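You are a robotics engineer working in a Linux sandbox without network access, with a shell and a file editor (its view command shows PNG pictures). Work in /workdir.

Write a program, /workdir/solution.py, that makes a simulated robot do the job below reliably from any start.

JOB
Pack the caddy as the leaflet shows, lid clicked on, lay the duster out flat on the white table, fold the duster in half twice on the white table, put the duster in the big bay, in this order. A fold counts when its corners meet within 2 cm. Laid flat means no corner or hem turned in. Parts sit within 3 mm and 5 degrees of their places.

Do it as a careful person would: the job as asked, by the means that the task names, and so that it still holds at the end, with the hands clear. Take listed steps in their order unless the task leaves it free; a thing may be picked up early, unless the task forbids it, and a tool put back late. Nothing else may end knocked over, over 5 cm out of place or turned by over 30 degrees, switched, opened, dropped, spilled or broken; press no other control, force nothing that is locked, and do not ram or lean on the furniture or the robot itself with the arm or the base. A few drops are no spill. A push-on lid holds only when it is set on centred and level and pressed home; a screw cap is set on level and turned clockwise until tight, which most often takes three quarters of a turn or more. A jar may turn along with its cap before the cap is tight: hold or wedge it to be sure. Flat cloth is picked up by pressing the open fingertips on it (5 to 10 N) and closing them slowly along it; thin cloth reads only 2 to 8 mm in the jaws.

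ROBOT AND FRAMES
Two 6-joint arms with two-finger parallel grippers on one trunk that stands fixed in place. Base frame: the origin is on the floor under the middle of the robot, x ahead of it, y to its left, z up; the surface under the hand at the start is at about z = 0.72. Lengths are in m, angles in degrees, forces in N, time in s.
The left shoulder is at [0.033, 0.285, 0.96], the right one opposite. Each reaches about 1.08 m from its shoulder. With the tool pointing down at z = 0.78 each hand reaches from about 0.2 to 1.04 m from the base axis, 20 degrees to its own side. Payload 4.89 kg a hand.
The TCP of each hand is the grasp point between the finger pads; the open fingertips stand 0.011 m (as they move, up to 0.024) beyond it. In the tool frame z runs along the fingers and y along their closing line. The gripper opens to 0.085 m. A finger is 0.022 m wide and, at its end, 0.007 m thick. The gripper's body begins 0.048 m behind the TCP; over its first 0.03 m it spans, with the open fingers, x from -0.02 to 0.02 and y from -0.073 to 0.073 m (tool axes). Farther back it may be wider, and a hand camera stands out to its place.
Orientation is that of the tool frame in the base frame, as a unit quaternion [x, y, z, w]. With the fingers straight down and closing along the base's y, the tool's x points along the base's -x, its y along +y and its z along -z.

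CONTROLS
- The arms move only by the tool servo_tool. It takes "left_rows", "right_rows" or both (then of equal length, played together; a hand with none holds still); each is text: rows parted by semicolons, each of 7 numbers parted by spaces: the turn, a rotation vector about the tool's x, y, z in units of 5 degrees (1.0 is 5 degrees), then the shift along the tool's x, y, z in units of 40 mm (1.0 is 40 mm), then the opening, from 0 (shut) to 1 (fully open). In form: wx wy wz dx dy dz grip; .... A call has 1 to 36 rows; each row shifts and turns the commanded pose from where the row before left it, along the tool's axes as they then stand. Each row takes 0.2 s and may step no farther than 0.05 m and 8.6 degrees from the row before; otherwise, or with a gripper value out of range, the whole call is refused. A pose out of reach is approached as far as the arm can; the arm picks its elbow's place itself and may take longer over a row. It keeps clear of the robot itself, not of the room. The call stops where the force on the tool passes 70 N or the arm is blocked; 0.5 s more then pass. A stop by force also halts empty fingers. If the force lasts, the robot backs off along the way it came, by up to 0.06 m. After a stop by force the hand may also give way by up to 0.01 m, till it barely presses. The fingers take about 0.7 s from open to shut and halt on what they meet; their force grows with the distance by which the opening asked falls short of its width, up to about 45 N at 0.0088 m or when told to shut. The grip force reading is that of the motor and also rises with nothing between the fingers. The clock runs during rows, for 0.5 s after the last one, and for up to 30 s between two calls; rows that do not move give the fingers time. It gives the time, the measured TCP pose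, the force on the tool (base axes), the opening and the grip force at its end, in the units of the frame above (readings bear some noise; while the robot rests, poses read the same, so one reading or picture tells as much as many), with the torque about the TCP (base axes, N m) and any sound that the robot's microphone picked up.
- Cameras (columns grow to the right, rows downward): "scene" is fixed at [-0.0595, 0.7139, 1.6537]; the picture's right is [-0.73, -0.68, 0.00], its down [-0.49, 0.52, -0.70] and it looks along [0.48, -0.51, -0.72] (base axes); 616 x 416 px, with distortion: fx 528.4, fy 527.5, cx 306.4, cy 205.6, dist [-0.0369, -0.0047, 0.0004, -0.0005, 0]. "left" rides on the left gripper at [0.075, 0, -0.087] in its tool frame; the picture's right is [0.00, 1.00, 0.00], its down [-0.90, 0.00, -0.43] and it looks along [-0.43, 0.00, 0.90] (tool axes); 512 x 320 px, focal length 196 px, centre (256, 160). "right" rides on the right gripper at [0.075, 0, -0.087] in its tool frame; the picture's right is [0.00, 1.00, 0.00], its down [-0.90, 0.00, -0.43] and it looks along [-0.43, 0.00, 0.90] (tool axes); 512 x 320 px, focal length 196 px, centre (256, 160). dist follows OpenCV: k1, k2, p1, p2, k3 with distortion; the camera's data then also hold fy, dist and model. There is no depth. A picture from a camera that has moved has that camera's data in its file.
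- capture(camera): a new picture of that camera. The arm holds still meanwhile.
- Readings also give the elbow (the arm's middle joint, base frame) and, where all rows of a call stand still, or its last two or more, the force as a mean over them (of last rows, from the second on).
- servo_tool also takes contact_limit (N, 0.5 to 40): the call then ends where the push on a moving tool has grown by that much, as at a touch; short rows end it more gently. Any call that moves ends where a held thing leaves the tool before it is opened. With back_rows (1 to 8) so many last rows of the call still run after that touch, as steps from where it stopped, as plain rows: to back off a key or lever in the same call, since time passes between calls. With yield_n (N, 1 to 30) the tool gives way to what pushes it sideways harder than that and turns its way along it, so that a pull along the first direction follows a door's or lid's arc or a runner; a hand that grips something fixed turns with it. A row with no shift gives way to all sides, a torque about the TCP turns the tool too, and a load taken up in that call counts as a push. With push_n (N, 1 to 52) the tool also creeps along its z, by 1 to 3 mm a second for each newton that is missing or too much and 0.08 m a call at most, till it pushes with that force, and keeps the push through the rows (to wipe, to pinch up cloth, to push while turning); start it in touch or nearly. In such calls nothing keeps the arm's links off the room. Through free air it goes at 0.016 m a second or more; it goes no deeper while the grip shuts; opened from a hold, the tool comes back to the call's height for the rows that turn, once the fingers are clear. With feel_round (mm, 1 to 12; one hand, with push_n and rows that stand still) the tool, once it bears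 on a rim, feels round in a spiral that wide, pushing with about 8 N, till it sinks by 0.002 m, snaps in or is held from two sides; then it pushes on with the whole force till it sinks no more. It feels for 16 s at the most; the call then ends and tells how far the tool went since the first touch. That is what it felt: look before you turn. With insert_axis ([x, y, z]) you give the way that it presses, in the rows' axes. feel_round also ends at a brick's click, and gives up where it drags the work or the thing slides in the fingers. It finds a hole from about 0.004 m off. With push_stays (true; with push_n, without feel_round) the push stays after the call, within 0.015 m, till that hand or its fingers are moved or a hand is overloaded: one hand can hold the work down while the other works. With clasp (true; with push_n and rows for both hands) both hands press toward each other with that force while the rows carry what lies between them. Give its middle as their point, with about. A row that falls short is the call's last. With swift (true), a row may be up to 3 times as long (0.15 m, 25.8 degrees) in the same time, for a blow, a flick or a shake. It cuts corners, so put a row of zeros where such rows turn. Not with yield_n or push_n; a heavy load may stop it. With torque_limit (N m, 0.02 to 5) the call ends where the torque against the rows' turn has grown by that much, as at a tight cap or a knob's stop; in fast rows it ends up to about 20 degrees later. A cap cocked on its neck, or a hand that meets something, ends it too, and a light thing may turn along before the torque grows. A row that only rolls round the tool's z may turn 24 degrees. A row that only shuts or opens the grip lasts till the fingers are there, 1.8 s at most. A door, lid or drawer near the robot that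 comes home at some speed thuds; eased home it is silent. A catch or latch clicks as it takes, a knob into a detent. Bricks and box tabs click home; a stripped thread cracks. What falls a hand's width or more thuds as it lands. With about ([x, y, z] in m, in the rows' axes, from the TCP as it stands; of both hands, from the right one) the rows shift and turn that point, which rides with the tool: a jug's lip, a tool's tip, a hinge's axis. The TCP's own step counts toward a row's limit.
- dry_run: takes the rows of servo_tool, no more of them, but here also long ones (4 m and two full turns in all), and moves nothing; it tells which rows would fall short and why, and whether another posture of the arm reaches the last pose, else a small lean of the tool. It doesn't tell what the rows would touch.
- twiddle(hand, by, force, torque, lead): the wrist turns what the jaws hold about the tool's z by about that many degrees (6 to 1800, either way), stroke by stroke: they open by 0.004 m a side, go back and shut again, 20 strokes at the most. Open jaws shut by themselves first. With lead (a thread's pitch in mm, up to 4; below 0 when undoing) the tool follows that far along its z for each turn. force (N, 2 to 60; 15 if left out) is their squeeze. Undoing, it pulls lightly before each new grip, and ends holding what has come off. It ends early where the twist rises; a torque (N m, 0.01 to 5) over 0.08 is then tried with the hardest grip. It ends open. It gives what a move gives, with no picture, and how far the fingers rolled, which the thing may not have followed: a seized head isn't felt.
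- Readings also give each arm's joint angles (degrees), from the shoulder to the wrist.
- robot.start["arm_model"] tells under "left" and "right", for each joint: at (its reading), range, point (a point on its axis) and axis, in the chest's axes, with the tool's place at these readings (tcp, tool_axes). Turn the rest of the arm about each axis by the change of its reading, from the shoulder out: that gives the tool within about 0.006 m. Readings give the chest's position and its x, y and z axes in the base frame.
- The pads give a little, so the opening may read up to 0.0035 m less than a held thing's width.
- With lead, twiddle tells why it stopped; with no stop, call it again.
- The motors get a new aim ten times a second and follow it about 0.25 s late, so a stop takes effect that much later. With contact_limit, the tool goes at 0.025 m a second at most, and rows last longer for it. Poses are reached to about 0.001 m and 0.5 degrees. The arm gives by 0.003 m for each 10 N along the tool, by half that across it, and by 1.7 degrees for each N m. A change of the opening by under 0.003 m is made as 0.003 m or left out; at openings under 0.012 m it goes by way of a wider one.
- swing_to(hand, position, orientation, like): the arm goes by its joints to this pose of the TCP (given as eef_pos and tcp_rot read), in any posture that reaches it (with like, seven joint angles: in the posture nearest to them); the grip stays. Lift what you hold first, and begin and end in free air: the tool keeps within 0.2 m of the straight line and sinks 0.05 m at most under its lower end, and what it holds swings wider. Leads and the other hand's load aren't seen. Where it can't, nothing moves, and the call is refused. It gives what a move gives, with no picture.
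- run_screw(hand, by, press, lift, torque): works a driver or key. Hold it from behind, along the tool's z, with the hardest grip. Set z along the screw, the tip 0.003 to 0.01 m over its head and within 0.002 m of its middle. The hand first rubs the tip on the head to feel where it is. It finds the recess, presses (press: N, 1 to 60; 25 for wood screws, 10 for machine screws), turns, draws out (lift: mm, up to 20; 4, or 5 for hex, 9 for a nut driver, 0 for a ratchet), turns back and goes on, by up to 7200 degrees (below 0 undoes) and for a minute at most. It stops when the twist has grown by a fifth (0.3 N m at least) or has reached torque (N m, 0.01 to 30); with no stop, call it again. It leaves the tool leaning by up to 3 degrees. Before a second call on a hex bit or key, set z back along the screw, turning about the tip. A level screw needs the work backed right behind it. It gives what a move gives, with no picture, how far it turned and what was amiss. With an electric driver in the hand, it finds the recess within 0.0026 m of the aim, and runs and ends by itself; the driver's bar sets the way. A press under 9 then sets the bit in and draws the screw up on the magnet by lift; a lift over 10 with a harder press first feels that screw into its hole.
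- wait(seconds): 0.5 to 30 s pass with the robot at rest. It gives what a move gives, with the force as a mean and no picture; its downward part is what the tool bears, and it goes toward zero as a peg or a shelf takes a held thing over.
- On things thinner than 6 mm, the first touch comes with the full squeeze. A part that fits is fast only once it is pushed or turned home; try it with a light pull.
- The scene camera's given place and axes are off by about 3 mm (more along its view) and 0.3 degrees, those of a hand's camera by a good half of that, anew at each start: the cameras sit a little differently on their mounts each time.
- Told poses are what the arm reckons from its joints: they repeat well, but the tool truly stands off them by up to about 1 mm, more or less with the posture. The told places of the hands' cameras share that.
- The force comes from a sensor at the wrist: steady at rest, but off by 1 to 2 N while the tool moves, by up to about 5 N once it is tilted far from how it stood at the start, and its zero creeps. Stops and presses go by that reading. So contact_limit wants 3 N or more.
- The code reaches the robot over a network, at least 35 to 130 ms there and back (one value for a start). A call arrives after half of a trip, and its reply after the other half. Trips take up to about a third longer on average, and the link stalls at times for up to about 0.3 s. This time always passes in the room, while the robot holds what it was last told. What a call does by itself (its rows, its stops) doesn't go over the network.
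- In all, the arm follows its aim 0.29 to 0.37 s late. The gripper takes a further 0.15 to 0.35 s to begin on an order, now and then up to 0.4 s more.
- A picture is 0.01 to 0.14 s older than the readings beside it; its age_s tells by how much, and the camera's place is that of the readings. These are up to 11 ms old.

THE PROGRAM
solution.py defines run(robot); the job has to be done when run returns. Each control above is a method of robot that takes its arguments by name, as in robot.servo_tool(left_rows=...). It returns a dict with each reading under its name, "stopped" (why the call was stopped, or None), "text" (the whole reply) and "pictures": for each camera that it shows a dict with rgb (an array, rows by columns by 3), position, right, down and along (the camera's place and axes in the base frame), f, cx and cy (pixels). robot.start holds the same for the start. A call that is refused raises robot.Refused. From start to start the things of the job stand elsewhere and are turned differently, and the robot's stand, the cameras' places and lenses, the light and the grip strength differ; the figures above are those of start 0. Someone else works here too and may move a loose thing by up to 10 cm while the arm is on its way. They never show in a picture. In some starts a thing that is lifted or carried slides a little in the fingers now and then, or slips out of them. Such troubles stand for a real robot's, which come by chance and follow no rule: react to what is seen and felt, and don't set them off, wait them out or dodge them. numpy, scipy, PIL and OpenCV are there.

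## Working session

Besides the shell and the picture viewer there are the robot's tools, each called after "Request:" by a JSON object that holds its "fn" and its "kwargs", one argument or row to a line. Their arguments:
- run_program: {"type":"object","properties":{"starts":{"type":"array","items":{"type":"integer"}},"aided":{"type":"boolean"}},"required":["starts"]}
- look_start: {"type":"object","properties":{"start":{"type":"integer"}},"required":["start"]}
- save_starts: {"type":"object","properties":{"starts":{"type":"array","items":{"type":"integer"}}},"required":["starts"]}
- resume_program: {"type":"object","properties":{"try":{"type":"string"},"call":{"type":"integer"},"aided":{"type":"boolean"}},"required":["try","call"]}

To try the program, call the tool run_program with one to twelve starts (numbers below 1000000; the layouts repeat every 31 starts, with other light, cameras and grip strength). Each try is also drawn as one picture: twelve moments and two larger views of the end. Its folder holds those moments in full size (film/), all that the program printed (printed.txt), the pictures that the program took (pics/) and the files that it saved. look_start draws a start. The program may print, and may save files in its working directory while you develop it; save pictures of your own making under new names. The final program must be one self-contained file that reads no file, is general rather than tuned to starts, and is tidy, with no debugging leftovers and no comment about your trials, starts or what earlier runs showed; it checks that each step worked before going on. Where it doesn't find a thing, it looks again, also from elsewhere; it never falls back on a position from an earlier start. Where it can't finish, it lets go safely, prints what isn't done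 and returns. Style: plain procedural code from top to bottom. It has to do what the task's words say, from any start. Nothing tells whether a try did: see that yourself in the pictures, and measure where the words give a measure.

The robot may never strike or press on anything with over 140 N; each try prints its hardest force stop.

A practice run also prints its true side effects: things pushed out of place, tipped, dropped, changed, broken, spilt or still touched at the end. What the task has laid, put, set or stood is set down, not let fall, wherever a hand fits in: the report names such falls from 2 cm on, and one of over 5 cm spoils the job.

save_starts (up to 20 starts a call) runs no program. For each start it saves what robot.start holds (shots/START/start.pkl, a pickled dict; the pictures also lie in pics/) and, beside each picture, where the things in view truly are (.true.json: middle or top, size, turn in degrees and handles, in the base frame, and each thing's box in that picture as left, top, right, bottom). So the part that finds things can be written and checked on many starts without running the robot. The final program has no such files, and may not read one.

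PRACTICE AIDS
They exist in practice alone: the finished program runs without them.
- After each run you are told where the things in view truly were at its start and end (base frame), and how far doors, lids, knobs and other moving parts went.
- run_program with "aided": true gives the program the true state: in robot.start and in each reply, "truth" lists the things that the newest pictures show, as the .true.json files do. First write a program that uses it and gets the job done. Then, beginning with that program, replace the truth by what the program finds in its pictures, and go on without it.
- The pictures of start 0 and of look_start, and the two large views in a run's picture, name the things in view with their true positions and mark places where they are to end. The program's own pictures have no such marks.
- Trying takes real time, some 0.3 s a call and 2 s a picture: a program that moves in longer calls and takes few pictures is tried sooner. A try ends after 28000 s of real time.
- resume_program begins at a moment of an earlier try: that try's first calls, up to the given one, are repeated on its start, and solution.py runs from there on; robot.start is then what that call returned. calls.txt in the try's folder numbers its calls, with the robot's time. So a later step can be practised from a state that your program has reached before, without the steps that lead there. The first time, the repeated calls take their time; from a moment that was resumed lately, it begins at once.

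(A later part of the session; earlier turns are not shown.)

```bash
cd /workdir; cat src/f_duster.py
```

```text
# ---------------------------------------------------------------- pinching cloth
# A grip tells where the inner finger pins the cloth ("at"), which way the outer one stands ("out"), how far
# from it ("gap") and how much lower ("step"). The outer finger then ploughs the edge up against the inner one.

BITE = 0.045
INSET = 0.022
LAYER = 0.0009


def edge_grip(edge, out, layers, overhang=0.012, bite=BITE):
    """A grip on an edge. With an overhang below zero both fingers stand on the cloth and take its top layer only."""
    gap = min(0.08, bite + max(overhang, 0.006))
    return {"at": edge + out * (overhang - gap), "out": out, "gap": gap, "step": LAYER * layers * (overhang > 0)}


def jaws_over(p, grip, gap, z=TABLE_Z + 0.008):
    """A hand turned as at p, open by gap, with its inner finger over the grip."""
    tilt = np.clip(math.degrees(grip["step"] / (gap + 0.007)), -6, 8)
    return tips_pose(grip["at"] + grip["out"] * gap / 2, z, p[3], p[4:] - grip["out"] * tilt, gap)


def sweep(hand, p, grip, first, last, stride):
    """The rows that change the opening while the inner finger stands still. The jaws lag the arm by a row."""
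    gaps = np.linspace(first, last, round(abs(last - first) / stride) + 1)
    off = where(hand) - jaws_over(p, grip, first)
    return [(jaws_over(p, grip, lagging) + off, gap) for lagging, gap in zip(gaps, [*gaps[1:], last])]


def press_evenly(robot, hand, p, grip):
    """Set the open fingertips down and tilt the hand till both bear. Gives the grip with that step."""
    gap, start = grip["gap"], jaws_over(p, grip, grip["gap"])
    go(robot, {hand: [raised(start, 0.03), start]}, opening=gap, speed=0.15, rest=1)
    unloaded = np.array([force(hand), now[hand + "_torque"]])
    path = [(start, gap)] * 6
    for _ in range(7):
        play(robot, {hand: path}, push_n=PINCH_PUSH, push_stays=True)
        push, torque = np.array([force(hand), now[hand + "_torque"]]) - unloaded
        torque -= np.cross(tips(hand) - where(hand)[:3], push)
        outer_share = 0.5 - torque[:2] @ leftward(grip["out"]) / max(push[2], 4.0) / (gap + 0.007)
        log("SHARE", hand, grip["step"], outer_share, push, tips(hand)[2] - TABLE_Z)  # dev
        if abs(outer_share - SHARE) < 0.15:
            break
        tilted = dict(grip, step=grip["step"] + float(np.clip((SHARE - outer_share) * 0.0016, -0.001, 0.001)))
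        path, grip = [(where(hand) + jaws_over(p, tilted, gap) - jaws_over(p, grip, gap), gap)] * 3, tilted
    return grip


def pinch(robot, hand, p, grip):
    """Shut the jaws of a hand that presses on the cloth. Tells whether any is between them."""
    play(robot, {hand: sweep(hand, p, grip, grip["gap"], 0.0, 0.004)}, push_n=PINCH_PUSH)
    move(robot, {hand: tips_pose(grip["at"], max(TABLE_Z + 0.008, tips(hand)[2] + 0.003), p[3], p[4:], 0.0)}, opening=0.0, rest=1)
    log("PINCH", hand, grip["gap"], grip["step"], p[4:], width(hand)); snap(robot, hand)  # dev
    return width(hand) > 0.0008


def stroke_flat(robot, hand, p, stroke, floor=TABLE_Z):
    """Set one fingertip down to pin the cloth, and open the jaws so that the other strokes it outward."""
    start = jaws_over(p, stroke, 0.013, floor + 0.009)
    go(robot, {hand: [leaned_to_reach(hand, at_height(start, where(hand)[2])), raised(start, 0.025), start]}, opening=0.013, speed=0.15, rest=1)
    play(robot, {hand: [(start, 0.013)] * 5}, push_n=STROKE_PUSH, push_stays=True)
    play(robot, {hand: sweep(hand, p, stroke, 0.013, stroke["gap"], 0.005)}, push_n=STROKE_PUSH)
    go(robot, {hand: leaned_to_reach(hand, raised(where(hand), 0.05))}, 0.03)
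    snap(robot, hand)  # dev


def stroke_over(place, out, gap=0.084):
    """A stroke whose moving finger sets out just behind a place."""
    return {"at": place - out * STROKE_BACK, "out": out, "gap": gap, "step": STROKE_STEP}


def stroke_with_either(robot, stroke):
    """Make a stroke with the hand that can best do it, the other out of its way. Tells whether one could."""
    options = []
    for hand in HANDS:
        for yaw in wrap(heading(stroke["out"]) - 90, 180) + np.array([-180, 0, 180]):
            p = level_pose(hand, stroke["at"], TABLE_Z + 0.008, yaw, 0.0, (0.0, 0.0), stroke["out"] * 0.05)
            if p is not None and hands_clear({hand: jaws_over(p, stroke, stroke["gap"])}, stroke["gap"]):
                options.append((abs(yaw) / 180 + length(p[4:]) / 20 + length(p[:3] - where(hand)[:3]), hand, p))
    for _, hand, p in sorted(options, key=lambda option: option[0]):
        stations = approach({hand: p})
        if arms_can(robot, stations + [{hand: p}]):
            go(robot, routes_of(stations), 0.02)
            stroke_flat(robot, hand, p, stroke)
            return True
    return False


# ---------------------------------------------------------------- laying cloth
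# A lay takes one grip a hand and carries the cloth along a route till the grips' middle is at a goal.
# Each station of the route gives the share of the way and of the spin, a distance back from there and a height.
# The cloth trails under the outer fingers, so that the pinched edge falls forward when it is let go.

def hanging_route(hang, run):
    top = hang + 0.025
    return [(0.0, 0.0, 0.8 * top), (0.34, 0.34 * run, top), (0.67, 0.67 * run, top), (1.0, run, top), (1.0, 0.65 * run, 0.75 * top)]


def stroke_way(lay, hand):
    out = spun(lay["grips"][hand]["out"], lay["spin"])
    return out * math.copysign(1.0, out @ lay["way"])


def lay_poses(lay, share=1.0, back=0.0, height=0.008):
    """The hands' poses at a station; near the floor their fingertips are level, and a pose out of reach is None."""
    middle, poses = lay["middle"] + (lay["goal"] - lay["middle"]) * share - lay["way"] * back, {}
    for hand, offset in lay["offsets"].items():
        offset = spun(offset, lay["spin"] * share)
        spot, lean = (middle + offset, lay["floor"] + height, lay["poses"][hand][3] + lay["spin"] * share), -unit(offset) * lay["apart"]
        if height < 0.02:
            poses[hand] = level_pose(hand, *spot, 0.0, lean, stroke_way(lay, hand) * 0.025)
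        else:
            p = tips_pose(*spot, leaned_to_reach(hand, tips_pose(*spot, lean, 0.0))[4:], 0.0)
            poses[hand] = p if reachable(hand, p) else None
    return poses


def stations_of(lay):
    """The poses at all the stations of a lay, or None if any is out of reach."""
    stations = [lay_poses(lay, *station) for station in lay["route"] + [(1.0, 0.014, 0.016), (1.0, 0.0, 0.008)]]
    return stations if all(p is not None for station in stations for p in station.values()) else None


def span_of(lay):
    return 2 * max(map(length, lay["offsets"].values()))


def with_span(lay, span):
    return dict(lay, offsets={hand: unit(offset) * span / 2 for hand, offset in lay["offsets"].items()})


def on_clear_table(places):
    return grid_sample(*now["clear"], places).min() > 0.5


def hands_clear(poses, gap, beside=()):
    """Whether hands at these poses are clear of the things on the table and of each other."""
    balls = [gripper_balls(p, gap) for p in poses.values()]
    if len(balls) == 2:
        (left, left_radii), (right, right_radii) = balls
        if (np.linalg.norm(left[:, None] - right, axis=2) - left_radii[:, None] - right_radii).min() < 0.012:
            return False
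    return all(clearance(*hand, beside) > 0.006 for hand in balls)


def plan_lay(grips, spin, way, goal, route, **details):
    """Plan a lay that turns the cloth by spin and ends going along way. Gives None where the arms cannot do it."""
    middle = np.mean([grip["at"] for grip in grips.values()], axis=0)
    offsets = {hand: grip["at"] - middle for hand, grip in grips.items()}
    lay = {"grips": grips, "middle": middle, "offsets": offsets, "spin": wrap(spin), "way": way, "goal": goal, "route": route,
           "floor": TABLE_Z, "into": (), "apart": 0.0, "stroke": 0.084, "poses": {}, "cost": 0.0, **details}
    if len(grips) == 2:
        line = wrap(heading(offsets["left"]) - 90)
        if abs(line) > 110 or abs(line + lay["spin"]) > 110:
            return None
        lay["apart"], lay["cost"] = float(np.interp(span_of(lay), [0.07, 0.14, 0.22], [17, 8, 0])), abs(line) / 90
    for hand, grip in grips.items():
        options = []
        for yaw in wrap(heading(grip["out"]) - 90, 180) + np.array([-180, 0, 180]):
            start = level_pose(hand, grip["at"], TABLE_Z + 0.008, yaw, 0.0, -unit(offsets[hand]) * lay["apart"], grip["out"] * grip["gap"] * 0.6)
            end = None if start is None else lay_poses(dict(lay, poses={hand: start}, offsets={hand: offsets[hand]}))[hand]
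            if end is not None and toward(yaw) @ offsets[hand] <= max(0.0, span_of(lay) - 0.1):
                options.append((max(abs(yaw), abs(end[3])) / 180 + (length(start[4:]) + length(end[4:])) / 25, start))
        if not options or not on_clear_table([grip["at"], grip["at"] + grip["out"] * (grip["gap"] + 0.006)]):
            return None
        cost, lay["poses"][hand] = min(options, key=lambda option: option[0])
        lay["cost"] += cost
    stations = stations_of(lay)
    opened = {hand: jaws_over(p, grips[hand], grips[hand]["gap"]) for hand, p in lay["poses"].items()}
    if stations and hands_clear(opened, BITE + 0.02) and all(hands_clear(station, 0.03, lay["into"]) for station in stations):
        return lay
    return None


def routes_of(stations):
    return {hand: [station[hand] for station in stations] for hand in stations[0]}


def approach(poses):
    """The stations that bring the hands over these poses; an idle hand goes to rest."""
    return [{hand: leaned_to_reach(hand, at_height(where(hand), max(0.92, where(hand)[2]))) for hand in HANDS},
            {hand: leaned_to_reach(hand, at_height(poses[hand], 0.92)) if hand in poses else rest_pose(hand) for hand in HANDS},
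            {hand: raised(poses[hand], 0.05) if hand in poses else rest_pose(hand) for hand in HANDS}]


def arms_can(robot, stations):
    """Ask the robot whether its arms get through these stations."""
    rows = {}
    for hand in HANDS:
        route = [station.get(hand, rest_pose(hand)) for station in stations]
        route = [where(hand)] + [p for a, b in zip(route, route[1:]) for p in (a, (a + b) / 2)] + route[-1:]
        rows[hand + "_rows"] = ";".join(row_text(a, b, 0.04) for a, b in zip(route, route[1:]))
    try:
        return "fall short" not in robot.dry_run(**rows)["text"]
    except robot.Refused:
        return False


def take_hold(robot, lays):
    """Pinch the cloth for the cheapest of these lays that the arms can do, and give that lay."""
    lays = sorted((lay for lay in lays if lay), key=lambda lay: lay["cost"])
    lay = next((lay for lay in lays[:14] if arms_can(robot, approach(lay["poses"]) + [lay["poses"]] + stations_of(lay))), None)
    if lay is None:
        raise Trouble("the duster is out of reach")
    log_lay(lay)  # dev
    now["opening"].update({hand: grip["gap"] for hand, grip in lay["grips"].items()})
    go(robot, routes_of(approach(lay["poses"])), 0.02)
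    pressed = {hand: press_evenly(robot, hand, lay["poses"][hand], grip) for hand, grip in lay["grips"].items() if PREPRESS and "targets" in lay}
    for hand, grip in lay["grips"].items():
        if not pinch(robot, hand, lay["poses"][hand], pressed.get(hand) or press_evenly(robot, hand, lay["poses"][hand], grip)):
            raise Trouble("the pinch did not take")
    return lay


def carry_through(robot, stations, speed=0.15, within=0.04):
    go(robot, routes_of(stations), within, speed=speed, rest=2)
    if min(width(hand) for hand in stations[0]) < 0.0005:
        raise Trouble("the duster slipped")


def let_go(robot, lay):
    """Open the jaws forward, lift them off, and stroke each pinched edge flat."""
    ends = {hand: where(hand) for hand in lay["grips"]}
    places = {hand: {"at": tips(hand)[:2], "out": stroke_way(lay, hand), "step": 0.0} for hand in ends}
    for hand in ends: snap(robot, hand)  # dev
    play(robot, {hand: sweep(hand, p, places[hand], 0.0, 0.04, 0.008) for hand, p in ends.items()})
    go(robot, {hand: leaned_to_reach(hand, raised(where(hand), 0.05)) for hand in ends}, 0.03)
    for hand in ends: snap(robot, hand)  # dev
    for hand, place in places.items():
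        if 0 < span_of(lay) < 0.25:
            go(robot, {other: leaned_to_reach(other, shifted(raised(p, 0.06), unit((p - ends[hand])[:2]) * 0.1)) for other, p in ends.items()}, 0.03)
        stroke_flat(robot, hand, ends[hand], stroke_over(place["at"], place["out"], lay["stroke"]), lay["floor"])


def drop_everything(robot):
    """Put down whatever cloth is held, and lift the hands."""
    holding = [hand for hand in HANDS if 0.0005 < width(hand) and now["opening"][hand] < 0.001]
    if any(tips(hand)[2] > TABLE_Z + 0.04 for hand in holding):
        way = now["spot"] + [0.12, 0.0] - np.mean([tips(hand)[:2] for hand in holding], axis=0)
        routes = {hand: [where(hand), leaned_to_reach(hand, shifted(where(hand), way))] if hand in holding else
                  [leaned_to_reach(hand, at_height(where(hand), max(0.92, where(hand)[2]))), rest_pose(hand)] for hand in HANDS}
        move(robot, routes, speed=0.15)
        move(robot, {hand: where(hand) + [-0.22, 0, min(0.0, TABLE_Z + 0.018 - tips(hand)[2]), 0, 0, 0] for hand in holding}, speed=0.15)
        now["duster"] = now["spot"]
    set_jaws(robot, HANDS, 0.06, 2)
    move(robot, {hand: leaned_to_reach(hand, at_height(where(hand), max(0.86, where(hand)[2]))) for hand in HANDS})


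# ---------------------------------------------------------------- laying the duster out

def overhead(robot, spot, height=0.5, yaw=0.0, slant=0.0):
    routes = {"left": rest_pose("left"), "right": viewpoint("right", spot, height, yaw, slant)}
    go(robot, {hand: [leaned_to_reach(hand, at_height(where(hand), max(where(hand)[2], 0.92))), p] for hand, p in routes.items()},
       0.03, opening=FULL_OPEN, rest=2)
    return snap(robot, "right")


def find_work_spot(robot):
    """Note where the white table is clear, and the middle of a clear stretch that is as near to both arms as can be."""
    caddy = now["places"]["caddy"][:2]
    grid = make_grid(caddy + [-0.45, -1.0], caddy + [0.55, -0.13], 0.005)
    clear = np.zeros(grid["shape"], bool)
    for ahead in (-0.08, 0.16):
        colour, seen = from_above(overhead(robot, caddy + [ahead, -0.46]), grid, TABLE_Z)
        white = (np.abs(depth_and_hue(colour)[0]) < 0.13) & (colour.mean(-1) > 0.45)
        clear |= seen & (white | ndimage.binary_dilation(yellowness(colour) > 0.5, iterations=3))
    clear = ndimage.binary_fill_holes(clear) & ~ndimage.binary_opening(~clear, iterations=2)
    now["heap"], now["clear"] = None, (grid, clear)
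    for room in ((84, 88), (80, 80), (72, 72)):
        spots = grid_places(grid)[ndimage.minimum_filter(clear, room, mode="constant")]
        if len(spots):
            now["spot"] = now["duster"] = spots[np.argmin(np.linalg.norm(spots - [0.47, 0.1], axis=1))]
            log("SPOT", now["spot"], now["spot"] - TRUTH.get("white table", {"top": [0, 0]})["top"][:2], room)  # dev
< truncated lines 275-333 >
...oint - held) < 0.085 for held in now["held"]) for point in (end, corner["point"])]
            cost += 1.5 * (2 - sum(again)) if SAME_EDGE and signed_area(outline) > 0.08 else 2.5 * all(again)
            if length(end - corner["point"]) < 0.17 or cost > 11:
                continue
            grips = [outline_grip(outline, point, out, top_only) for point in (corner["point"] + along * INSET, end - along * INSET)]
            for left, right in (grips, grips[::-1]):
                ahead = -leftward(unit(left["at"] - right["at"]))
                way = np.array([-math.copysign(1.0, ahead @ out), 0.0])
                for shorter in (0.0, 0.04, 0.08, 0.12, 0.16):
                    lay = plan_lay({"left": left, "right": right}, -heading(ahead), way, now["spot"] + way * (DUSTER_SIDE / 2 - BITE),
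                                   hanging_route(0.3, 0.44 - shorter), whole=whole)
                    if lay:
                        lays.append(dict(lay, cost=lay["cost"] / 3 + cost + shorter / 0.1))
                        lays[-1]["note"] = (corner_doubt(corner), worth, top_only)  # dev
                        break
    return lays


def dragging_lays(outline, top_only):
    """One-handed lays that draw the duster out by a corner, so that the corner opposite trails free."""
    lays, way = [], np.array([0.0, -1.0])
    for corner in outline_corners(outline):
        grip = outline_grip(outline, corner["point"], corner["out"], top_only)
        for twist in (0, 45, -45, 135, -135, 180):
            lay = plan_lay({"right": grip}, heading(way) - heading(-corner["out"]) + twist, way, now["spot"] + way * 0.22, hanging_route(0.42, 0.44))
            if lay:
                jutting = length(corner["point"] - outline.mean(0))
                lays.append(dict(lay, cost=lay["cost"] / 2 + corner_doubt(corner) - jutting / 0.05 + abs(twist) / 90))
                lays[-1]["note"] = (corner_doubt(corner), twist, top_only)  # dev
    return lays


def drawn_taut(robot, lay):
    """Part the hands till the hem between them is straight. Gives the lay with the span that leaves it just slack."""
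    widest = DUSTER_SIDE - 2 * INSET if lay["whole"] else 0.36
    apart = lay_poses(with_span(lay, widest), *lay["route"][3])
    if widest - span_of(lay) < 0.004 or any(p is None for p in apart.values()):
        return lay
    taut = move(robot, apart, speed=0.014, contact_limit=3)
    span = length((tips("left") - tips("right"))[:2]) - 0.008 * bool(taut)
    log("SPAN", span_of(lay), span, taut)  # dev
    wider = dict(with_span(lay, span), goal=lay["goal"] - [0.0, max(0.0, span - 0.3) / 2])
    return wider if stations_of(wider) else lay


def hang_and_lay(robot, lay):
    lay = with_span(lay, max(0.0, span_of(lay) - 0.003))
    carry_through(robot, stations_of(lay)[:4], 0.18)
    now["duster"] = now["spot"]
    if len(lay["grips"]) == 2:
        lay = drawn_taut(robot, lay)
    carry_through(robot, stations_of(lay)[3:4])
    carry_through(robot, stations_of(lay)[4:], 0.13, 0.008)
    now["held"], now["last way"] = [tips(hand)[:2] for hand in lay["grips"]], lay["way"]
    let_go(robot, lay)


def is_flat(sheet, leeway=1.0):
    return (np.abs(sheet["sides"] - DUSTER_SIDE).max() < 0.012 * leeway and sheet["corner gaps"].max() < 0.01 * leeway
            and sheet["hem gaps"].max() < 0.007 * leeway and 1 - sheet["area"] / DUSTER_SIDE ** 2 < 0.05 * leeway)


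def turned_in(sheet):
    """The places where the outline falls short of the whole square: each with the way out and by how much."""
    corners, outline, places = sheet["corners"], sheet["outline"], []
    for i, (a, b) in enumerate(zip(corners, np.roll(corners, -1, axis=0))):
        out, short = -leftward(unit(b - a)), DUSTER_SIDE - sheet["sides"][[i - 1, i - 3]]
        for share in (0.08, 0.28, 0.5, 0.72, 0.92):
            point = a + share * (b - a)
            near = outline[np.abs((outline - point) @ leftward(out)) < 0.01]
            gap = -((near - point) @ out).max(initial=-0.1)
            places.append((point - out * gap, out, gap + short @ [1 - share, share]))
        if sheet["corner gaps"][i] > 0.009:
            places.append((a - unit(a - sheet["middle"]) * sheet["corner gaps"][i], unit(a - sheet["middle"]), sheet["corner gaps"][i]))
    return [place for place in places if 0.008 < place[2] < 0.07]


def smooth_out(robot, sheet):
    """Stroke outward where a hem or corner seems turned in, till the sheet is flat or that helps no more. Gives the sheet."""
    tried, idle = [], 0
    while not is_flat(sheet) and idle < 3 and len(tried) < 7:
        options = []
        for edge, out, depth in turned_in(sheet):
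            if all(length(edge - other) > 0.06 or out @ way < 0.9 for other, way in tried):
                held = any((edge - place) @ out < 0.08 and out @ now["last way"] > 0.5 for place in now["held"])
                options.append((depth * (1 + held * (idle < 2)), edge, out, depth))
        if not options:
            break
        _, edge, out, depth = max(options, key=lambda option: option[0])
        tried.append((edge, out))
        log("IRON", edge, out, depth)  # dev
        before = sheet["area"]
        if stroke_with_either(robot, stroke_over(edge - out * (min(depth, 0.05) - 0.004), out)):
            sheet = fit_sheet(look_at_duster(robot))
            log_sheet(sheet)  # dev
        idle = 0 if sheet["area"] > before + 0.0004 else idle + 1
    return sheet


def lay_out_flat(robot):
    """Lay the duster again and again till it is flat; the longer it gets no better, the more freely the grips are chosen."""
    chance, best, stalled, dragged, now["held"] = np.random.default_rng(0), 0.0, 0, False, []
    for count in range(ROUNDS):
        try:
            sheet = fit_sheet(look_at_duster(robot))
            log_sheet(sheet)  # dev
            if sheet["area"] > 0.8 * DUSTER_SIDE ** 2:
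                sheet = smooth_out(robot, sheet)
            if is_flat(sheet):
                return
            stalled = 0 if sheet["area"] > best + 0.004 else stalled + 1
            best = max(best - 0.002, sheet["area"])
            heaped = sheet["area"] < 0.075
            top_only, dearer = stalled % 2 == 1 and heaped, 8 - min(stalled, 2) if heaped and not dragged else 20
            lays = opening_lays(sheet["outline"], top_only)
            lays += [dict(lay, cost=lay["cost"] + dearer) for lay in dragging_lays(sheet["outline"], top_only)]
            lay = take_hold(robot, [dict(lay, cost=lay["cost"] + chance.uniform(0, min(stalled, 4 if heaped else 1.5))) for lay in lays])
            dragged = len(lay["grips"]) == 1
            hang_and_lay(robot, lay)
        except Trouble as trouble:
            log("TROUBLE", trouble)  # dev
            drop_everything(robot)
    raise Trouble("the duster would not lie flat")


# ---------------------------------------------------------------- folding

def measure_sheet(robot):
    """The sheet as seen from two opposite sides. That cancels the error in how the camera sits, and tells how high its tips stand."""
    (first, first_eye), (second, second_eye) = [(fit_sheet(look_at_duster(robot, yaw, 17.0)), now["view"]["position"]) for yaw in (-90.0, 90.0)]
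    order = min((np.roll(np.arange(4), k) for k in range(4)), key=lambda order: length(first["corners"] - second["corners"][order]))
    base = (second_eye - first_eye)[:2] / (first_eye[2] - TABLE_Z)
    heights = (first["tips"] - second["tips"][order]) @ base / (base @ base)
    sheet = dict(first, corners=(first["corners"] + second["corners"][order]) / 2, sides=(first["sides"] + second["sides"][order]) / 2,
                 heights=heights - heights.min(), middle=(first["middle"] + second["middle"]) / 2)
    log_measure(sheet, heights)  # dev
    return sheet


def folding_lays(sheet, layers):
    """Lays that take one edge over onto the edge opposite, if need be after drawing the whole sheet nearer.

    The open sheet is taken by two corners that lie low. The folded one is taken by one hand, away from its corners, which are creased."""
    lays, travel = [], DUSTER_SIDE - 2 * BITE
    for i in np.flatnonzero(sheet["sides"] < sheet["sides"].min() + 0.05):
        a, b, beyond_b, beyond_a = np.roll(sheet["corners"], -i, axis=0)
        out, way = -leftward(unit(b - a)), leftward(unit(beyond_b - beyond_a))
        if layers > 1 and (b - a) @ now["open sides"][0] > 0:
            a, b, beyond_b, beyond_a = b, a, beyond_a, beyond_b
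        insets = (INSET, length(b - a) - INSET) if layers == 1 else (SECOND_INSET,)
        grips = [edge_grip(a + unit(b - a) * inset, out, layers) for inset in insets]
        curled = max(0.0, np.roll(sheet["heights"], -i)[:2].max() - 0.004) / 0.002 + 2 * (out @ now["last way"] > -0.7)
        for hands in (HANDS, HANDS[::-1]):
            for pull in (0.0, 0.04, 0.08, 0.12) if layers == 1 else (0.0,):
                targets = np.array([beyond_a, beyond_b]) - way * pull
                folded = np.vstack([targets, targets - way * DUSTER_SIDE / 2])
                route = [(0.0, pull - 0.01, 0.045)] * (pull > 0) + [(1.0, travel - 0.03, 0.045), (1.0, travel / 2, 0.07), (1.0, 0.07, 0.055)]
                goal = targets[0] + unit(beyond_b - beyond_a) * np.mean(insets) - way * BITE
                lay = plan_lay(dict(zip(hands, grips)), heading(way) - heading(-out), way, goal, route,
                               targets=targets, edge=b - a, inset=np.mean(insets))
                if lay and (pull == 0 or on_clear_table(folded + np.sign(folded - folded.mean(0)) * 0.025)):
                    remote = max(0.0, length(folded.mean(0) - now["shoulder"][PACKER][:2]) - 0.75)
                    lays.append(dict(lay, cost=lay["cost"] + pull / 0.08 + (curled if layers == 1 else remote / 0.02)))
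                    lays[-1]["note"] = (pull, remote, curled)  # dev
    return lays


def hem_offset(view, corner, along, out, reach):
    """How far out from a line that begins at a corner the duster's hem really runs; 0 if it does not show."""
    offsets = np.arange(-reach, reach, 0.0005)
    pixels = project(view, with_height(corner + np.linspace(0.012, 0.055, 12)[:, None, None] * along + offsets[:, None] * out, CLOTH_Z))
    yellow, free = sample(yellowness(view["colour"]), pixels) > 0.4, sample(view["free"], pixels) > 0.99
    edges = [offsets[1:][row].max() for row in yellow[:, :-1] & ~yellow[:, 1:] & free[:, 1:] if row.any()]
    return float(np.median(edges)) if len(edges) > 5 else 0.0


def aimed(robot, lay, layers):
    """Look at the two corners that lie ahead of the hands, and give the lay that ends on them."""
    way, views, corners = lay["way"], [snap(robot, hand) for hand in lay["grips"]], []
    for view, corner, other in zip((views[0], views[-1]), lay["targets"], lay["targets"][::-1]):
        side, expected = unit(corner - other), corner
        for along, out, reach in ((-side, way, 0.05), (-way, side, 0.03), (-side, way, 0.015)):
            corner = corner + out * hem_offset(view, corner, along, out, reach)
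        log("TARGET", corner, corner - expected, (K()[np.argsort(np.linalg.norm(K()[:, :2] - corner, axis=1))[:2], :2] - corner) @ np.array([way, side]).T)  # dev
        corners.append(corner)
    along = unit(corners[1] - corners[0])
    goal = (np.mean(corners, axis=0) if layers == 1 else corners[0] + along * (lay["inset"] - FOLD_OUT)) - way * (BITE + FOLD_SHORT[layers - 1])
    better = dict(lay, goal=goal, spin=wrap(heading(along) - heading(lay["edge"])), targets=np.array(corners))
    return better if stations_of(better) else lay


def fold_in_half(robot, sheet, layers):
    """Fold the sheet over and give it as it then lies."""
    lay = take_hold(robot, folding_lays(sheet, layers))
    lay = with_span(lay, max(0.0, span_of(lay) - 0.002))
    carry_through(robot, stations_of(lay)[:1], 0.1)
    for hand, grip in list(lay["grips"].items())[:layers - 1]: left_behind(robot, hand, grip)  # dev
    carry_through(robot, stations_of(lay)[1:-2], 0.1)
    lay = aimed(robot, lay, layers)
    carry_through(robot, stations_of(lay)[-2:], 0.06, 0.008)
    let_go(robot, lay)
    now["open sides"] = now["open sides"][:layers - 1] + [lay["way"]]
    log_fold(lay, layers)  # dev
    if layers == 1:
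        stroke_with_either(robot, stroke_over(lay["targets"].mean(0) - lay["way"] * 0.06, lay["way"]))
        log_fold(lay, layers)  # dev
    for corner, other in zip(lay["targets"][:3 - layers], lay["targets"][::-1]):
        out = unit(lay["way"] + unit(corner - other) * 0.6)
        stroke_with_either(robot, stroke_over(corner - out * 0.045, out))
    log_fold(lay, layers)  # dev
    now["duster"] = lay["goal"] - lay["way"] * (DUSTER_SIDE / 4 - BITE)
    return measure_sheet(robot)


# ---------------------------------------------------------------- into the bay

def left_behind(robot, hand, grip):
    """How much of the table under a pinch still shows cloth once the pinch has been peeled back."""
    view = snap(robot, hand)
    along, aside = np.meshgrid(np.linspace(-0.008, 0.008, 9), np.linspace(-0.012, 0.012, 9))
    patch = grip["at"] + along[..., None] * grip["out"] + aside[..., None] * leftward(grip["out"])
    share = float(np.mean(sample(yellowness(view["colour"]), project(view, with_height(patch, CLOTH_Z))) > 0.4))
    log("BEHIND", hand, share, K()[:, 2])  # dev
    return share


def put_in_bay(robot, sheet):
    """Take the folded duster by its four corners and draw it down into the bay."""
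    caddy, corners, lays = now["places"]["caddy"], sheet["corners"], []
    i = np.argmax(corners @ sum(now["open sides"]))
    tip, side = corners[i], min((corners[i - 1], corners[i - 3]), key=lambda corner: abs((corner - corners[i]) @ now["open sides"][1]))
    square = np.sign(leftward(side - tip) @ (tip - sheet["middle"])) * leftward(unit(side - tip))
    if BAY_INSET:
        grip = edge_grip(tip + unit(side - tip) * BAY_INSET, square, 2, bite=0.05)
    else:
        grip = edge_grip(tip, unit(tip - sheet["middle"]), 2, bite=BAY_BITE)
    hang = np.linalg.norm(corners - grip["at"], axis=1).max()
    for angle in (0, 90, 180, 270):
        spin = caddy[2] + angle - heading(square)
        offset = spun(grip["at"] - sheet["middle"], spin)
        route = [(0.0, 0.0, hang + 0.03), (0.5, hang / 2, hang + 0.07), (1.0, hang + 0.015, hang + 0.06),
                 (1.0, hang + 0.01, hang + 0.01), (1.0, hang / 2 + 0.01, hang * 0.55)]
        lays.append(plan_lay({PACKER: grip}, spin, unit(offset), in_base(caddy, BAY_MIDDLE) + offset, route, floor=FLOOR_Z, into=["caddy"], stroke=0.078))
    lay = take_hold(robot, lays)
    carry_through(robot, [{PACKER: raised(shifted(where(PACKER), -grip["out"] * 0.03), 0.04)}], 0.1)
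    left_behind(robot, PACKER, grip)
    carry_through(robot, stations_of(lay)[:3])
    snap(robot, PACKER)  # dev
    carry_through(robot, stations_of(lay)[3:], 0.1, 0.008)
    let_go(robot, lay)
    look_over(robot, in_base(caddy, BAY_MIDDLE), 0.42)
```

```bash
cd /workdir; sed -n 272,336p src/f_duster.py; cat src/e_duster_look.py; grep -n "def clearance" -A32 src/d_packing.py; cat dev/wrap.py; cat dev/sm
```

```text
        if len(spots):
            now["spot"] = now["duster"] = spots[np.argmin(np.linalg.norm(spots - [0.47, 0.1], axis=1))]
            log("SPOT", now["spot"], now["spot"] - TRUTH.get("white table", {"top": [0, 0]})["top"][:2], room)  # dev
            return
    raise Trouble("there is no room on the table for the duster")


def shows_whole(view, outline):
    rim = with_height(outline + 0.008 * np.array([unit(point) for point in outline - outline.mean(0)]), CLOTH_Z)
    return sample(view["free"], project(view, rim)).min() > 0.99


def look_at_duster(robot, yaw=0.0, slant=0.0):
    """The duster's outline, seen whole from above if that can be had."""
    outline = None
    for height in (0.49, 0.52, 0.6):
        view = now["view"] = overhead(robot, now["duster"], height, yaw, slant)
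        outline = duster_outline([view], now["duster"], 0.45)
        if outline is not None:
            now["duster"] = (outline.min(0) + outline.max(0)) / 2
            if shows_whole(view, outline):
                break
    if outline is None:
        raise Trouble("the duster is not to be seen")
    return outline


def corner_doubt(corner):
    """Near 0 for a clean corner of the duster; larger where it looks more like the end of a fold."""
    return abs(corner["angle"] - 90) / 20 + corner["blunt"] / 0.004 + corner["crooked"] / 0.002


def outline_grip(outline, near, out, top_only):
    """A grip where a line through `near` along `out` leaves the outline."""
    aside, ahead = np.abs((outline - near) @ leftward(out)), (outline - near) @ out
    edge, farthest = [ahead[(aside < half) & (np.abs(ahead) < 0.07)].max(initial=-0.02) for half in (0.0015, 0.012)]
    return edge_grip(near + out * edge, out, 1, -0.012 if top_only else farthest - edge + 0.01)


def hem_ends(outline, corner, way):
    """From a corner, the point of the outline that is farthest along one of its hems, and how good a line the two make."""
    walk = outline[(corner["index"] + way * np.arange(min(480, len(outline) * 2 // 3))) % len(outline)]
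    along = fit_line(walk[4:max(60, int(1000 * corner["hems"][way < 0]))])[1]
    forward, inward = (walk - corner["point"]) @ along, (walk - corner["point"]) @ leftward(along) * way
    worth = np.where(np.hypot(forward, inward) < DUSTER_SIDE + 0.012, forward - np.abs(inward), -1.0)
    worth += 0.5 * np.minimum.accumulate(np.minimum(0.0, inward + 0.01 + 0.08 * forward))
    best = int(np.argmax(worth))
    return walk[best], float(worth[best])


def opening_lays(outline, top_only):
    """Two-handed lays by a corner and a point as far as can be along one of its hems."""
    lays, corners = [], outline_corners(outline)
    for corner in corners:
        for side in (1, -1):
            end, worth = hem_ends(outline, corner, side)
            along, whole = unit(end - corner["point"]), worth > 0.28
            out = -side * leftward(along)
            if not whole and any(other["angle"] < 110 and length(other["point"] - end) < 0.03 for other in corners):
                end = end - along * 0.03
            cost = corner_doubt(corner) + (DUSTER_SIDE - worth) / 0.05
            again = [any(length(point - held) < 0.085 for held in now["held"]) for point in (end, corner["point"])]
            cost += 1.5 * (2 - sum(again)) if SAME_EDGE and signed_area(outline) > 0.08 else 2.5 * all(again)
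            if length(end - corner["point"]) < 0.17 or cost > 11:
                continue


# ---------------------------------------------------------------- seeing the duster

DUSTER_SIDE = 0.33
CLOTH_Z = TABLE_Z + 0.002


def yellowness(colour):
    """About 0 on the table and 1 on the duster."""
    red, green, blue = np.moveaxis(colour, -1, 0)
    depth = (green - blue) / (green + blue + 0.05)
    hue = (red - green) / np.maximum(red - blue, 0.02)
    return np.clip(depth / 0.6, 0, 1) * np.clip((0.5 - hue) / 0.1, 0, 1)


def duster_outline(views, middle, half=0.36, z=CLOTH_Z, enough=0.4):
    """The duster's outline on the table as points 1 mm apart, anticlockwise; None if it does not show."""
    grid = make_grid(middle - half, middle + half, 0.001)
    least, seen = np.ones(grid["shape"], np.float32), np.zeros(grid["shape"], bool)
    for view in views:
        colour, shown = from_above(view, grid, z)
        least = np.where(shown, np.minimum(least, yellowness(colour)), least)
        seen |= shown
    mask = (cv2.GaussianBlur(least * seen, (0, 0), 1.0) > enough).astype(np.uint8)
    contours = cv2.findContours(mask, cv2.RETR_EXTERNAL, cv2.CHAIN_APPROX_NONE)[0]
    if not contours or max(map(cv2.contourArea, contours)) < 5000:
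        return None
    contour = max(contours, key=cv2.contourArea)
    points = ndimage.gaussian_filter1d(grid_places(grid, contour[:, 0, ::-1]), 1.5, axis=0, mode="wrap")
    points = points if signed_area(points) > 0 else points[::-1]
    closed = np.vstack([points, points[:1]])
    run = np.concatenate([[0], np.cumsum(np.linalg.norm(np.diff(closed, axis=0), axis=1))])
    return np.stack([np.interp(np.arange(0, run[-1], 0.001), run, c) for c in closed.T], 1)


def signed_area(points):
    following = np.roll(points, -1, axis=0)
    return 0.5 * float(np.sum(points[:, 0] * following[:, 1] - points[:, 1] * following[:, 0]))


def fit_line(points):
    """A line's middle, its direction from the first point to the last, and the worst misfit."""
    middle = points.mean(0)
    direction = np.linalg.svd(points - middle, full_matrices=False)[2][0]
    direction = direction * np.sign(direction @ (points[-1] - points[0]))
    return middle, direction, float(np.abs((points - middle) @ leftward(direction)).max())


def crossing(a, along_a, b, along_b):
    return a + along_a * ((b - a) @ leftward(along_b)) / (along_a @ leftward(along_b))


def outline_corners(outline):
    """The outline's points that jut out, each with its angle, its bluntness and its two hems."""
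    count = len(outline)
    before, after = np.roll(outline, 16, axis=0) - outline, np.roll(outline, -16, axis=0) - outline
    angles = np.degrees(np.arctan2(after[:, 0] * before[:, 1] - after[:, 1] * before[:, 0], (after * before).sum(1))) % 360
    corners = []
    for i in np.flatnonzero((angles == ndimage.minimum_filter1d(angles, 25, mode="wrap")) & (angles < 150)):
        sides = [outline[(i + way * np.arange(min(320, count // 2))) % count] for way in (1, -1)]
        lines = [fit_line(side[4:28]) for side in sides]
        angle = (heading(lines[1][1]) - heading(lines[0][1])) % 360
        if not 15 < angle < 160:
            continue
        tip = crossing(*lines[0][:2], *lines[1][:2])
        hems = [next((n for n in range(20, len(side), 5) if fit_line(side[4:n])[2] > 0.0025), len(side)) / 1000 for side in sides]
        corners.append({"index": i, "point": outline[i], "tip": tip, "angle": angle, "out": -unit(lines[0][1] + lines[1][1]),
                        "blunt": float(np.linalg.norm(outline - tip, axis=1).min()), "crooked": max(lines[0][2], lines[1][2]),
                        "hems": hems, "ways": [lines[0][1], lines[1][1]]})
    return corners


def fit_sheet(outline):
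    """The four-sided figure that the outline follows, and how far the cloth falls short of it."""
    box = cv2.boxPoints(cv2.minAreaRect(outline.astype(np.float32))).astype(float)
    corners = box if signed_area(box) > 0 else box[::-1]
    for band in (0.03, 0.012, 0.006):
        lines = []
        for a, b in zip(corners, np.roll(corners, -1, axis=0)):
            along, across = (outline - a) @ unit(b - a) / length(b - a), (outline - a) @ leftward(unit(b - a))
            near = (along > 0.1) & (along < 0.9) & (np.abs(across) < band)
            lines.append(fit_line(outline[near][np.argsort(along[near])])[:2] if near.sum() > 30 else (a, unit(b - a)))
        fitted = np.array([crossing(*lines[i - 1], *lines[i]) for i in range(4)])
        if np.abs(fitted - corners).max() < 0.04:
            corners = fitted
    following = np.roll(corners, -1, axis=0)
    hems = [a + np.linspace(0.15, 0.85, 30)[:, None] * (b - a) for a, b in zip(corners, following)]
    return {"corners": corners, "middle": corners.mean(0), "sides": np.linalg.norm(following - corners, axis=1),
            "area": signed_area(outline), "outline": outline,
            "tips": np.array([outline[np.argmax(outline @ out)] + 0.003 * out for out in map(unit, corners - corners.mean(0))]),
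            "corner gaps": np.array([np.linalg.norm(outline - c, axis=1).min() for c in corners]),
            "hem gaps": np.array([np.linalg.norm(outline[:, None] - hem, axis=2).min(0).max() for hem in hems])}
19:def clearance(middles, radii, beside):
20-    """The least gap between the balls and the known things, other than those named."""
21-    things = []
22-    for name, place in now["places"].items():
23-        if name == "caddy":
24-            things += [(place, CADDY_SIZE, PLATE_Z, False),
25-                       (np.append(in_base(place, BAY_MIDDLE), place[2]), (0.23, CADDY_SIZE[1]), WALL_Z, False)] * (name not in beside)
26-        elif name == "holder":
27-            things.append((place, HOLDER_SIZE, HOLDER_Z, False))
28-        elif name not in beside:
29-            part = PARTS[name]
30-            things.append((place, part["size"], now["feet"][name] + part["height"], part["round"]))
31-    least = 1.0
32-    for place, size, top, rounded in things:
33-        local = spun(middles[:, :2] - place[:2], -place[2])
34-        aside = np.linalg.norm(local, axis=1) - size[0] / 2 if rounded else np.linalg.norm(np.maximum(np.abs(local) - np.array(size) / 2, 0), axis=1)
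35-        least = min(least, (np.hypot(np.maximum(aside, 0), np.maximum(middles[:, 2] - top, 0)) - radii).min())
36-    if now.get("heap") is not None:
37-        aside = np.linalg.norm(middles[:, None, :2] - now["heap"], axis=2).min(1)
38-        least = min(least, (np.hypot(aside, np.maximum(middles[:, 2] - 0.745, 0)) - radii).min() + 0.006)
39-    return least
40-
41-
42-def way_round(a, b):
43-    """The level stations from pose a to pose b that keep the hand away from the leaflet behind the caddy."""
44-    caddy = now["places"]["caddy"]
45-    local = [spun(p[:2] - caddy[:2], -caddy[2]) for p in (a, b)]
46-    if max(local[0][0], local[1][0]) < 0.1 or max(local[0][1], local[1][1]) < -0.2:
47-        return [a, b]
48-    corner = in_base(caddy, [0.05, min(local[0][1], local[1][1])])
49-    return [a, np.concatenate([corner, (a[2:] + b[2:]) / 2]), b]
50-
51-


# ---- development only
import pickle, traceback, time as _time
_log = open('log.txt', 'w')
_views = []
TRUTH = {}
TN = {'tin': 'little wax tin', 'lid': 'red wax lid', 'cork': 'cork block', 'brush': 'wax brush', 'stick': 'dark filler stick', 'caddy': 'polishing caddy', 'holder': 'brush holder'}
def log(*a):
    print(*[np.round(x, 4).tolist() if isinstance(x, np.ndarray) else (round(x, 4) if isinstance(x, float) else x) for x in a], file=_log, flush=True)
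def print_(*a):
    log('PRINT', *a); print(*a)
def log_lay(lay):
    _views[-1]['lay'] = lay
    log('LAY', len(_views) - 1, np.array(lay.get('note', 0), float), 'cost', lay['cost'], 'way', lay['way'], 'spin', lay['spin'], *lay['poses'].values())
def true_skew(sheet):
    if 'duster' not in TRUTH: return 0.0
    K = np.array(TRUTH['duster']['own_corners'])[:, :2]
    K = K[[np.argmin(np.linalg.norm(K - c, axis=1)) for c in sheet['corners']]]
    return np.array([length(K[0] - K[2]), length(K[1] - K[3])])
class Logged:
    def __init__(self, robot):
        self.robot = robot; self.start = robot.start; self.Refused = robot.Refused; self.n = 0
        for t in robot.start.get('truth', []): TRUTH[t['name']] = t
    def __getattr__(self, name):
        def call(**kw):
            r = getattr(self.robot, name)(**kw)
            self.n += 1
            for t in r.get('truth', []): TRUTH[t['name']] = t
            who = '<'.join(f.name for f in traceback.extract_stack()[-2:-7:-1] if f.name not in ('play', 'move', 'go', 'run', '<module>', '_run', 'snap'))
            if name == 'dry_run':
                log('#%d' % self.n, 'dry', r['text'].replace('\n', ' | ')[:260])
            elif name == 'capture':
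                d = [t for t in r.get('truth', []) if t['name'] == 'duster']
                log('#%d' % self.n, 'capture', len(_views), kw['camera'], who, *([d[0]['own_corners'], d[0]['lies_open'], d[0]['top_z']] if d else []))
            else:
                s = ''
                for h in HANDS:
                    if h + '_rows' in kw or (name != 'servo_tool' and h + '_eef_pos' in r):
                        if h + '_eef_pos' not in r: continue
                        p = pose_from_axes(np.array(r[h + '_eef_pos']), Rotation.from_quat(r[h + '_tcp_rot']).as_matrix(), 0)
                        s += ' %s%d[%.4f %.4f %.4f|%.1f %.1f %.1f] F%s w%.4f' % (h[0].upper(), kw.get(h + '_rows', '').count(';') + 1, *p, r[h + '_force'], r[h + '_grip_width'])
                        if 'press' in who or 'pinch' in who or 'smooth' in who: s += ' T%s' % r[h + '_torque']
                if 'duster' in TRUTH and not any(f.name == 'pack_caddy' for f in traceback.extract_stack()) and 'overhead' not in who: s += '\n   K ' + str(np.round(np.array(TRUTH['duster']['own_corners']) * 1000).astype(int).tolist())
                extra = [l for l in r['text'].split('\n') if not l.startswith(('clock', 'left_', 'right_', 'chest', 'left joints', 'right joints', 'stops so far'))]
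                log('#%d' % self.n, r.get('clock'), who, {k: v for k, v in kw.items() if not k.endswith('_rows')} or '', s, *extra)
            return r
        return call
_snap = snap
def snap(robot, hand):
    v = _snap(robot, hand)
    _views.append({**{k: x for k, x in v.items() if k not in ('colour', 'free', 'rgb')}, 'png': cv2.imencode('.png', v['rgb'])[1], 'truth': dict(TRUTH), 'call': robot.n,
                   'who': [f.name for f in traceback.extract_stack()[-2:-7:-1]]})
    return v
_run = run
def run(robot):
    try:
        _run(Logged(robot))
    except Exception:
        log(traceback.format_exc()); print(traceback.format_exc().splitlines()[-1][:200])
    finally:
        pickle.dump(_views, open('views.pkl', 'wb'))
#!/bin/bash
# sm run [starts] : short summary of the cloth part
r=$1; shift
for d in runs/${r}_start*; do s=${d##*start}; if [ $# -gt 0 ] && [[ " $* " != *" $s "* ]]; then continue; fi
python3 - $d <<'P'
import sys,re
d=sys.argv[1]; L=open(d+'/log.txt').read().split('\n'); o=[]; fold=False
for l in L:
    w=l.split()
    if not w: continue
    if w[0]=='PARAMS': o.append(' '.join(w[1:])+' |')
    elif w[0]=='SHEET':
        a=[eval(x) for x in re.findall(r'\[[^\]]*\]',l)]; ar=float(w[1])
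        o.append('%d'%(ar*100)+('(s%d c%d h%d)'%(max(abs(x-.33) for x in a[0])*1000,max(a[1])*1000,max(a[2])*1000) if ar>.955 else ''))
    elif w[0]=='IRON': o.append('i%d'%(float(w[-1])*1000))
    elif w[0]=='TROUBLE': o.append('!'+' '.join(w[2:5]))
    elif w[0]=='FOLDERR': o.append(''.join(w[2:]))
    elif w[0]=='BEHIND': o.append('b%.1f'%float(w[2]))
    elif w[0]=='LAY' and not fold: o.append('>' if l.count('[')>3 else '.')
    elif w[0]=='MEET':
        fold=True; a=eval(re.search(r'\[[^\]]*\]',l).group()); o.append('\n    %s %s'%(w[1],a[:2] if w[1]=='fold1' else a[-1] if w[1]!='flat' else ''.join(w[8:12])))
    elif w[0]=='PINCH' and (fold or float(w[-1])<0.0013): o.append('%s%.1f'%(w[1][0],float(w[-1])*1000))
print(d.split('start')[1],' '.join(o).replace('\n    ',' || '))
P
done
```

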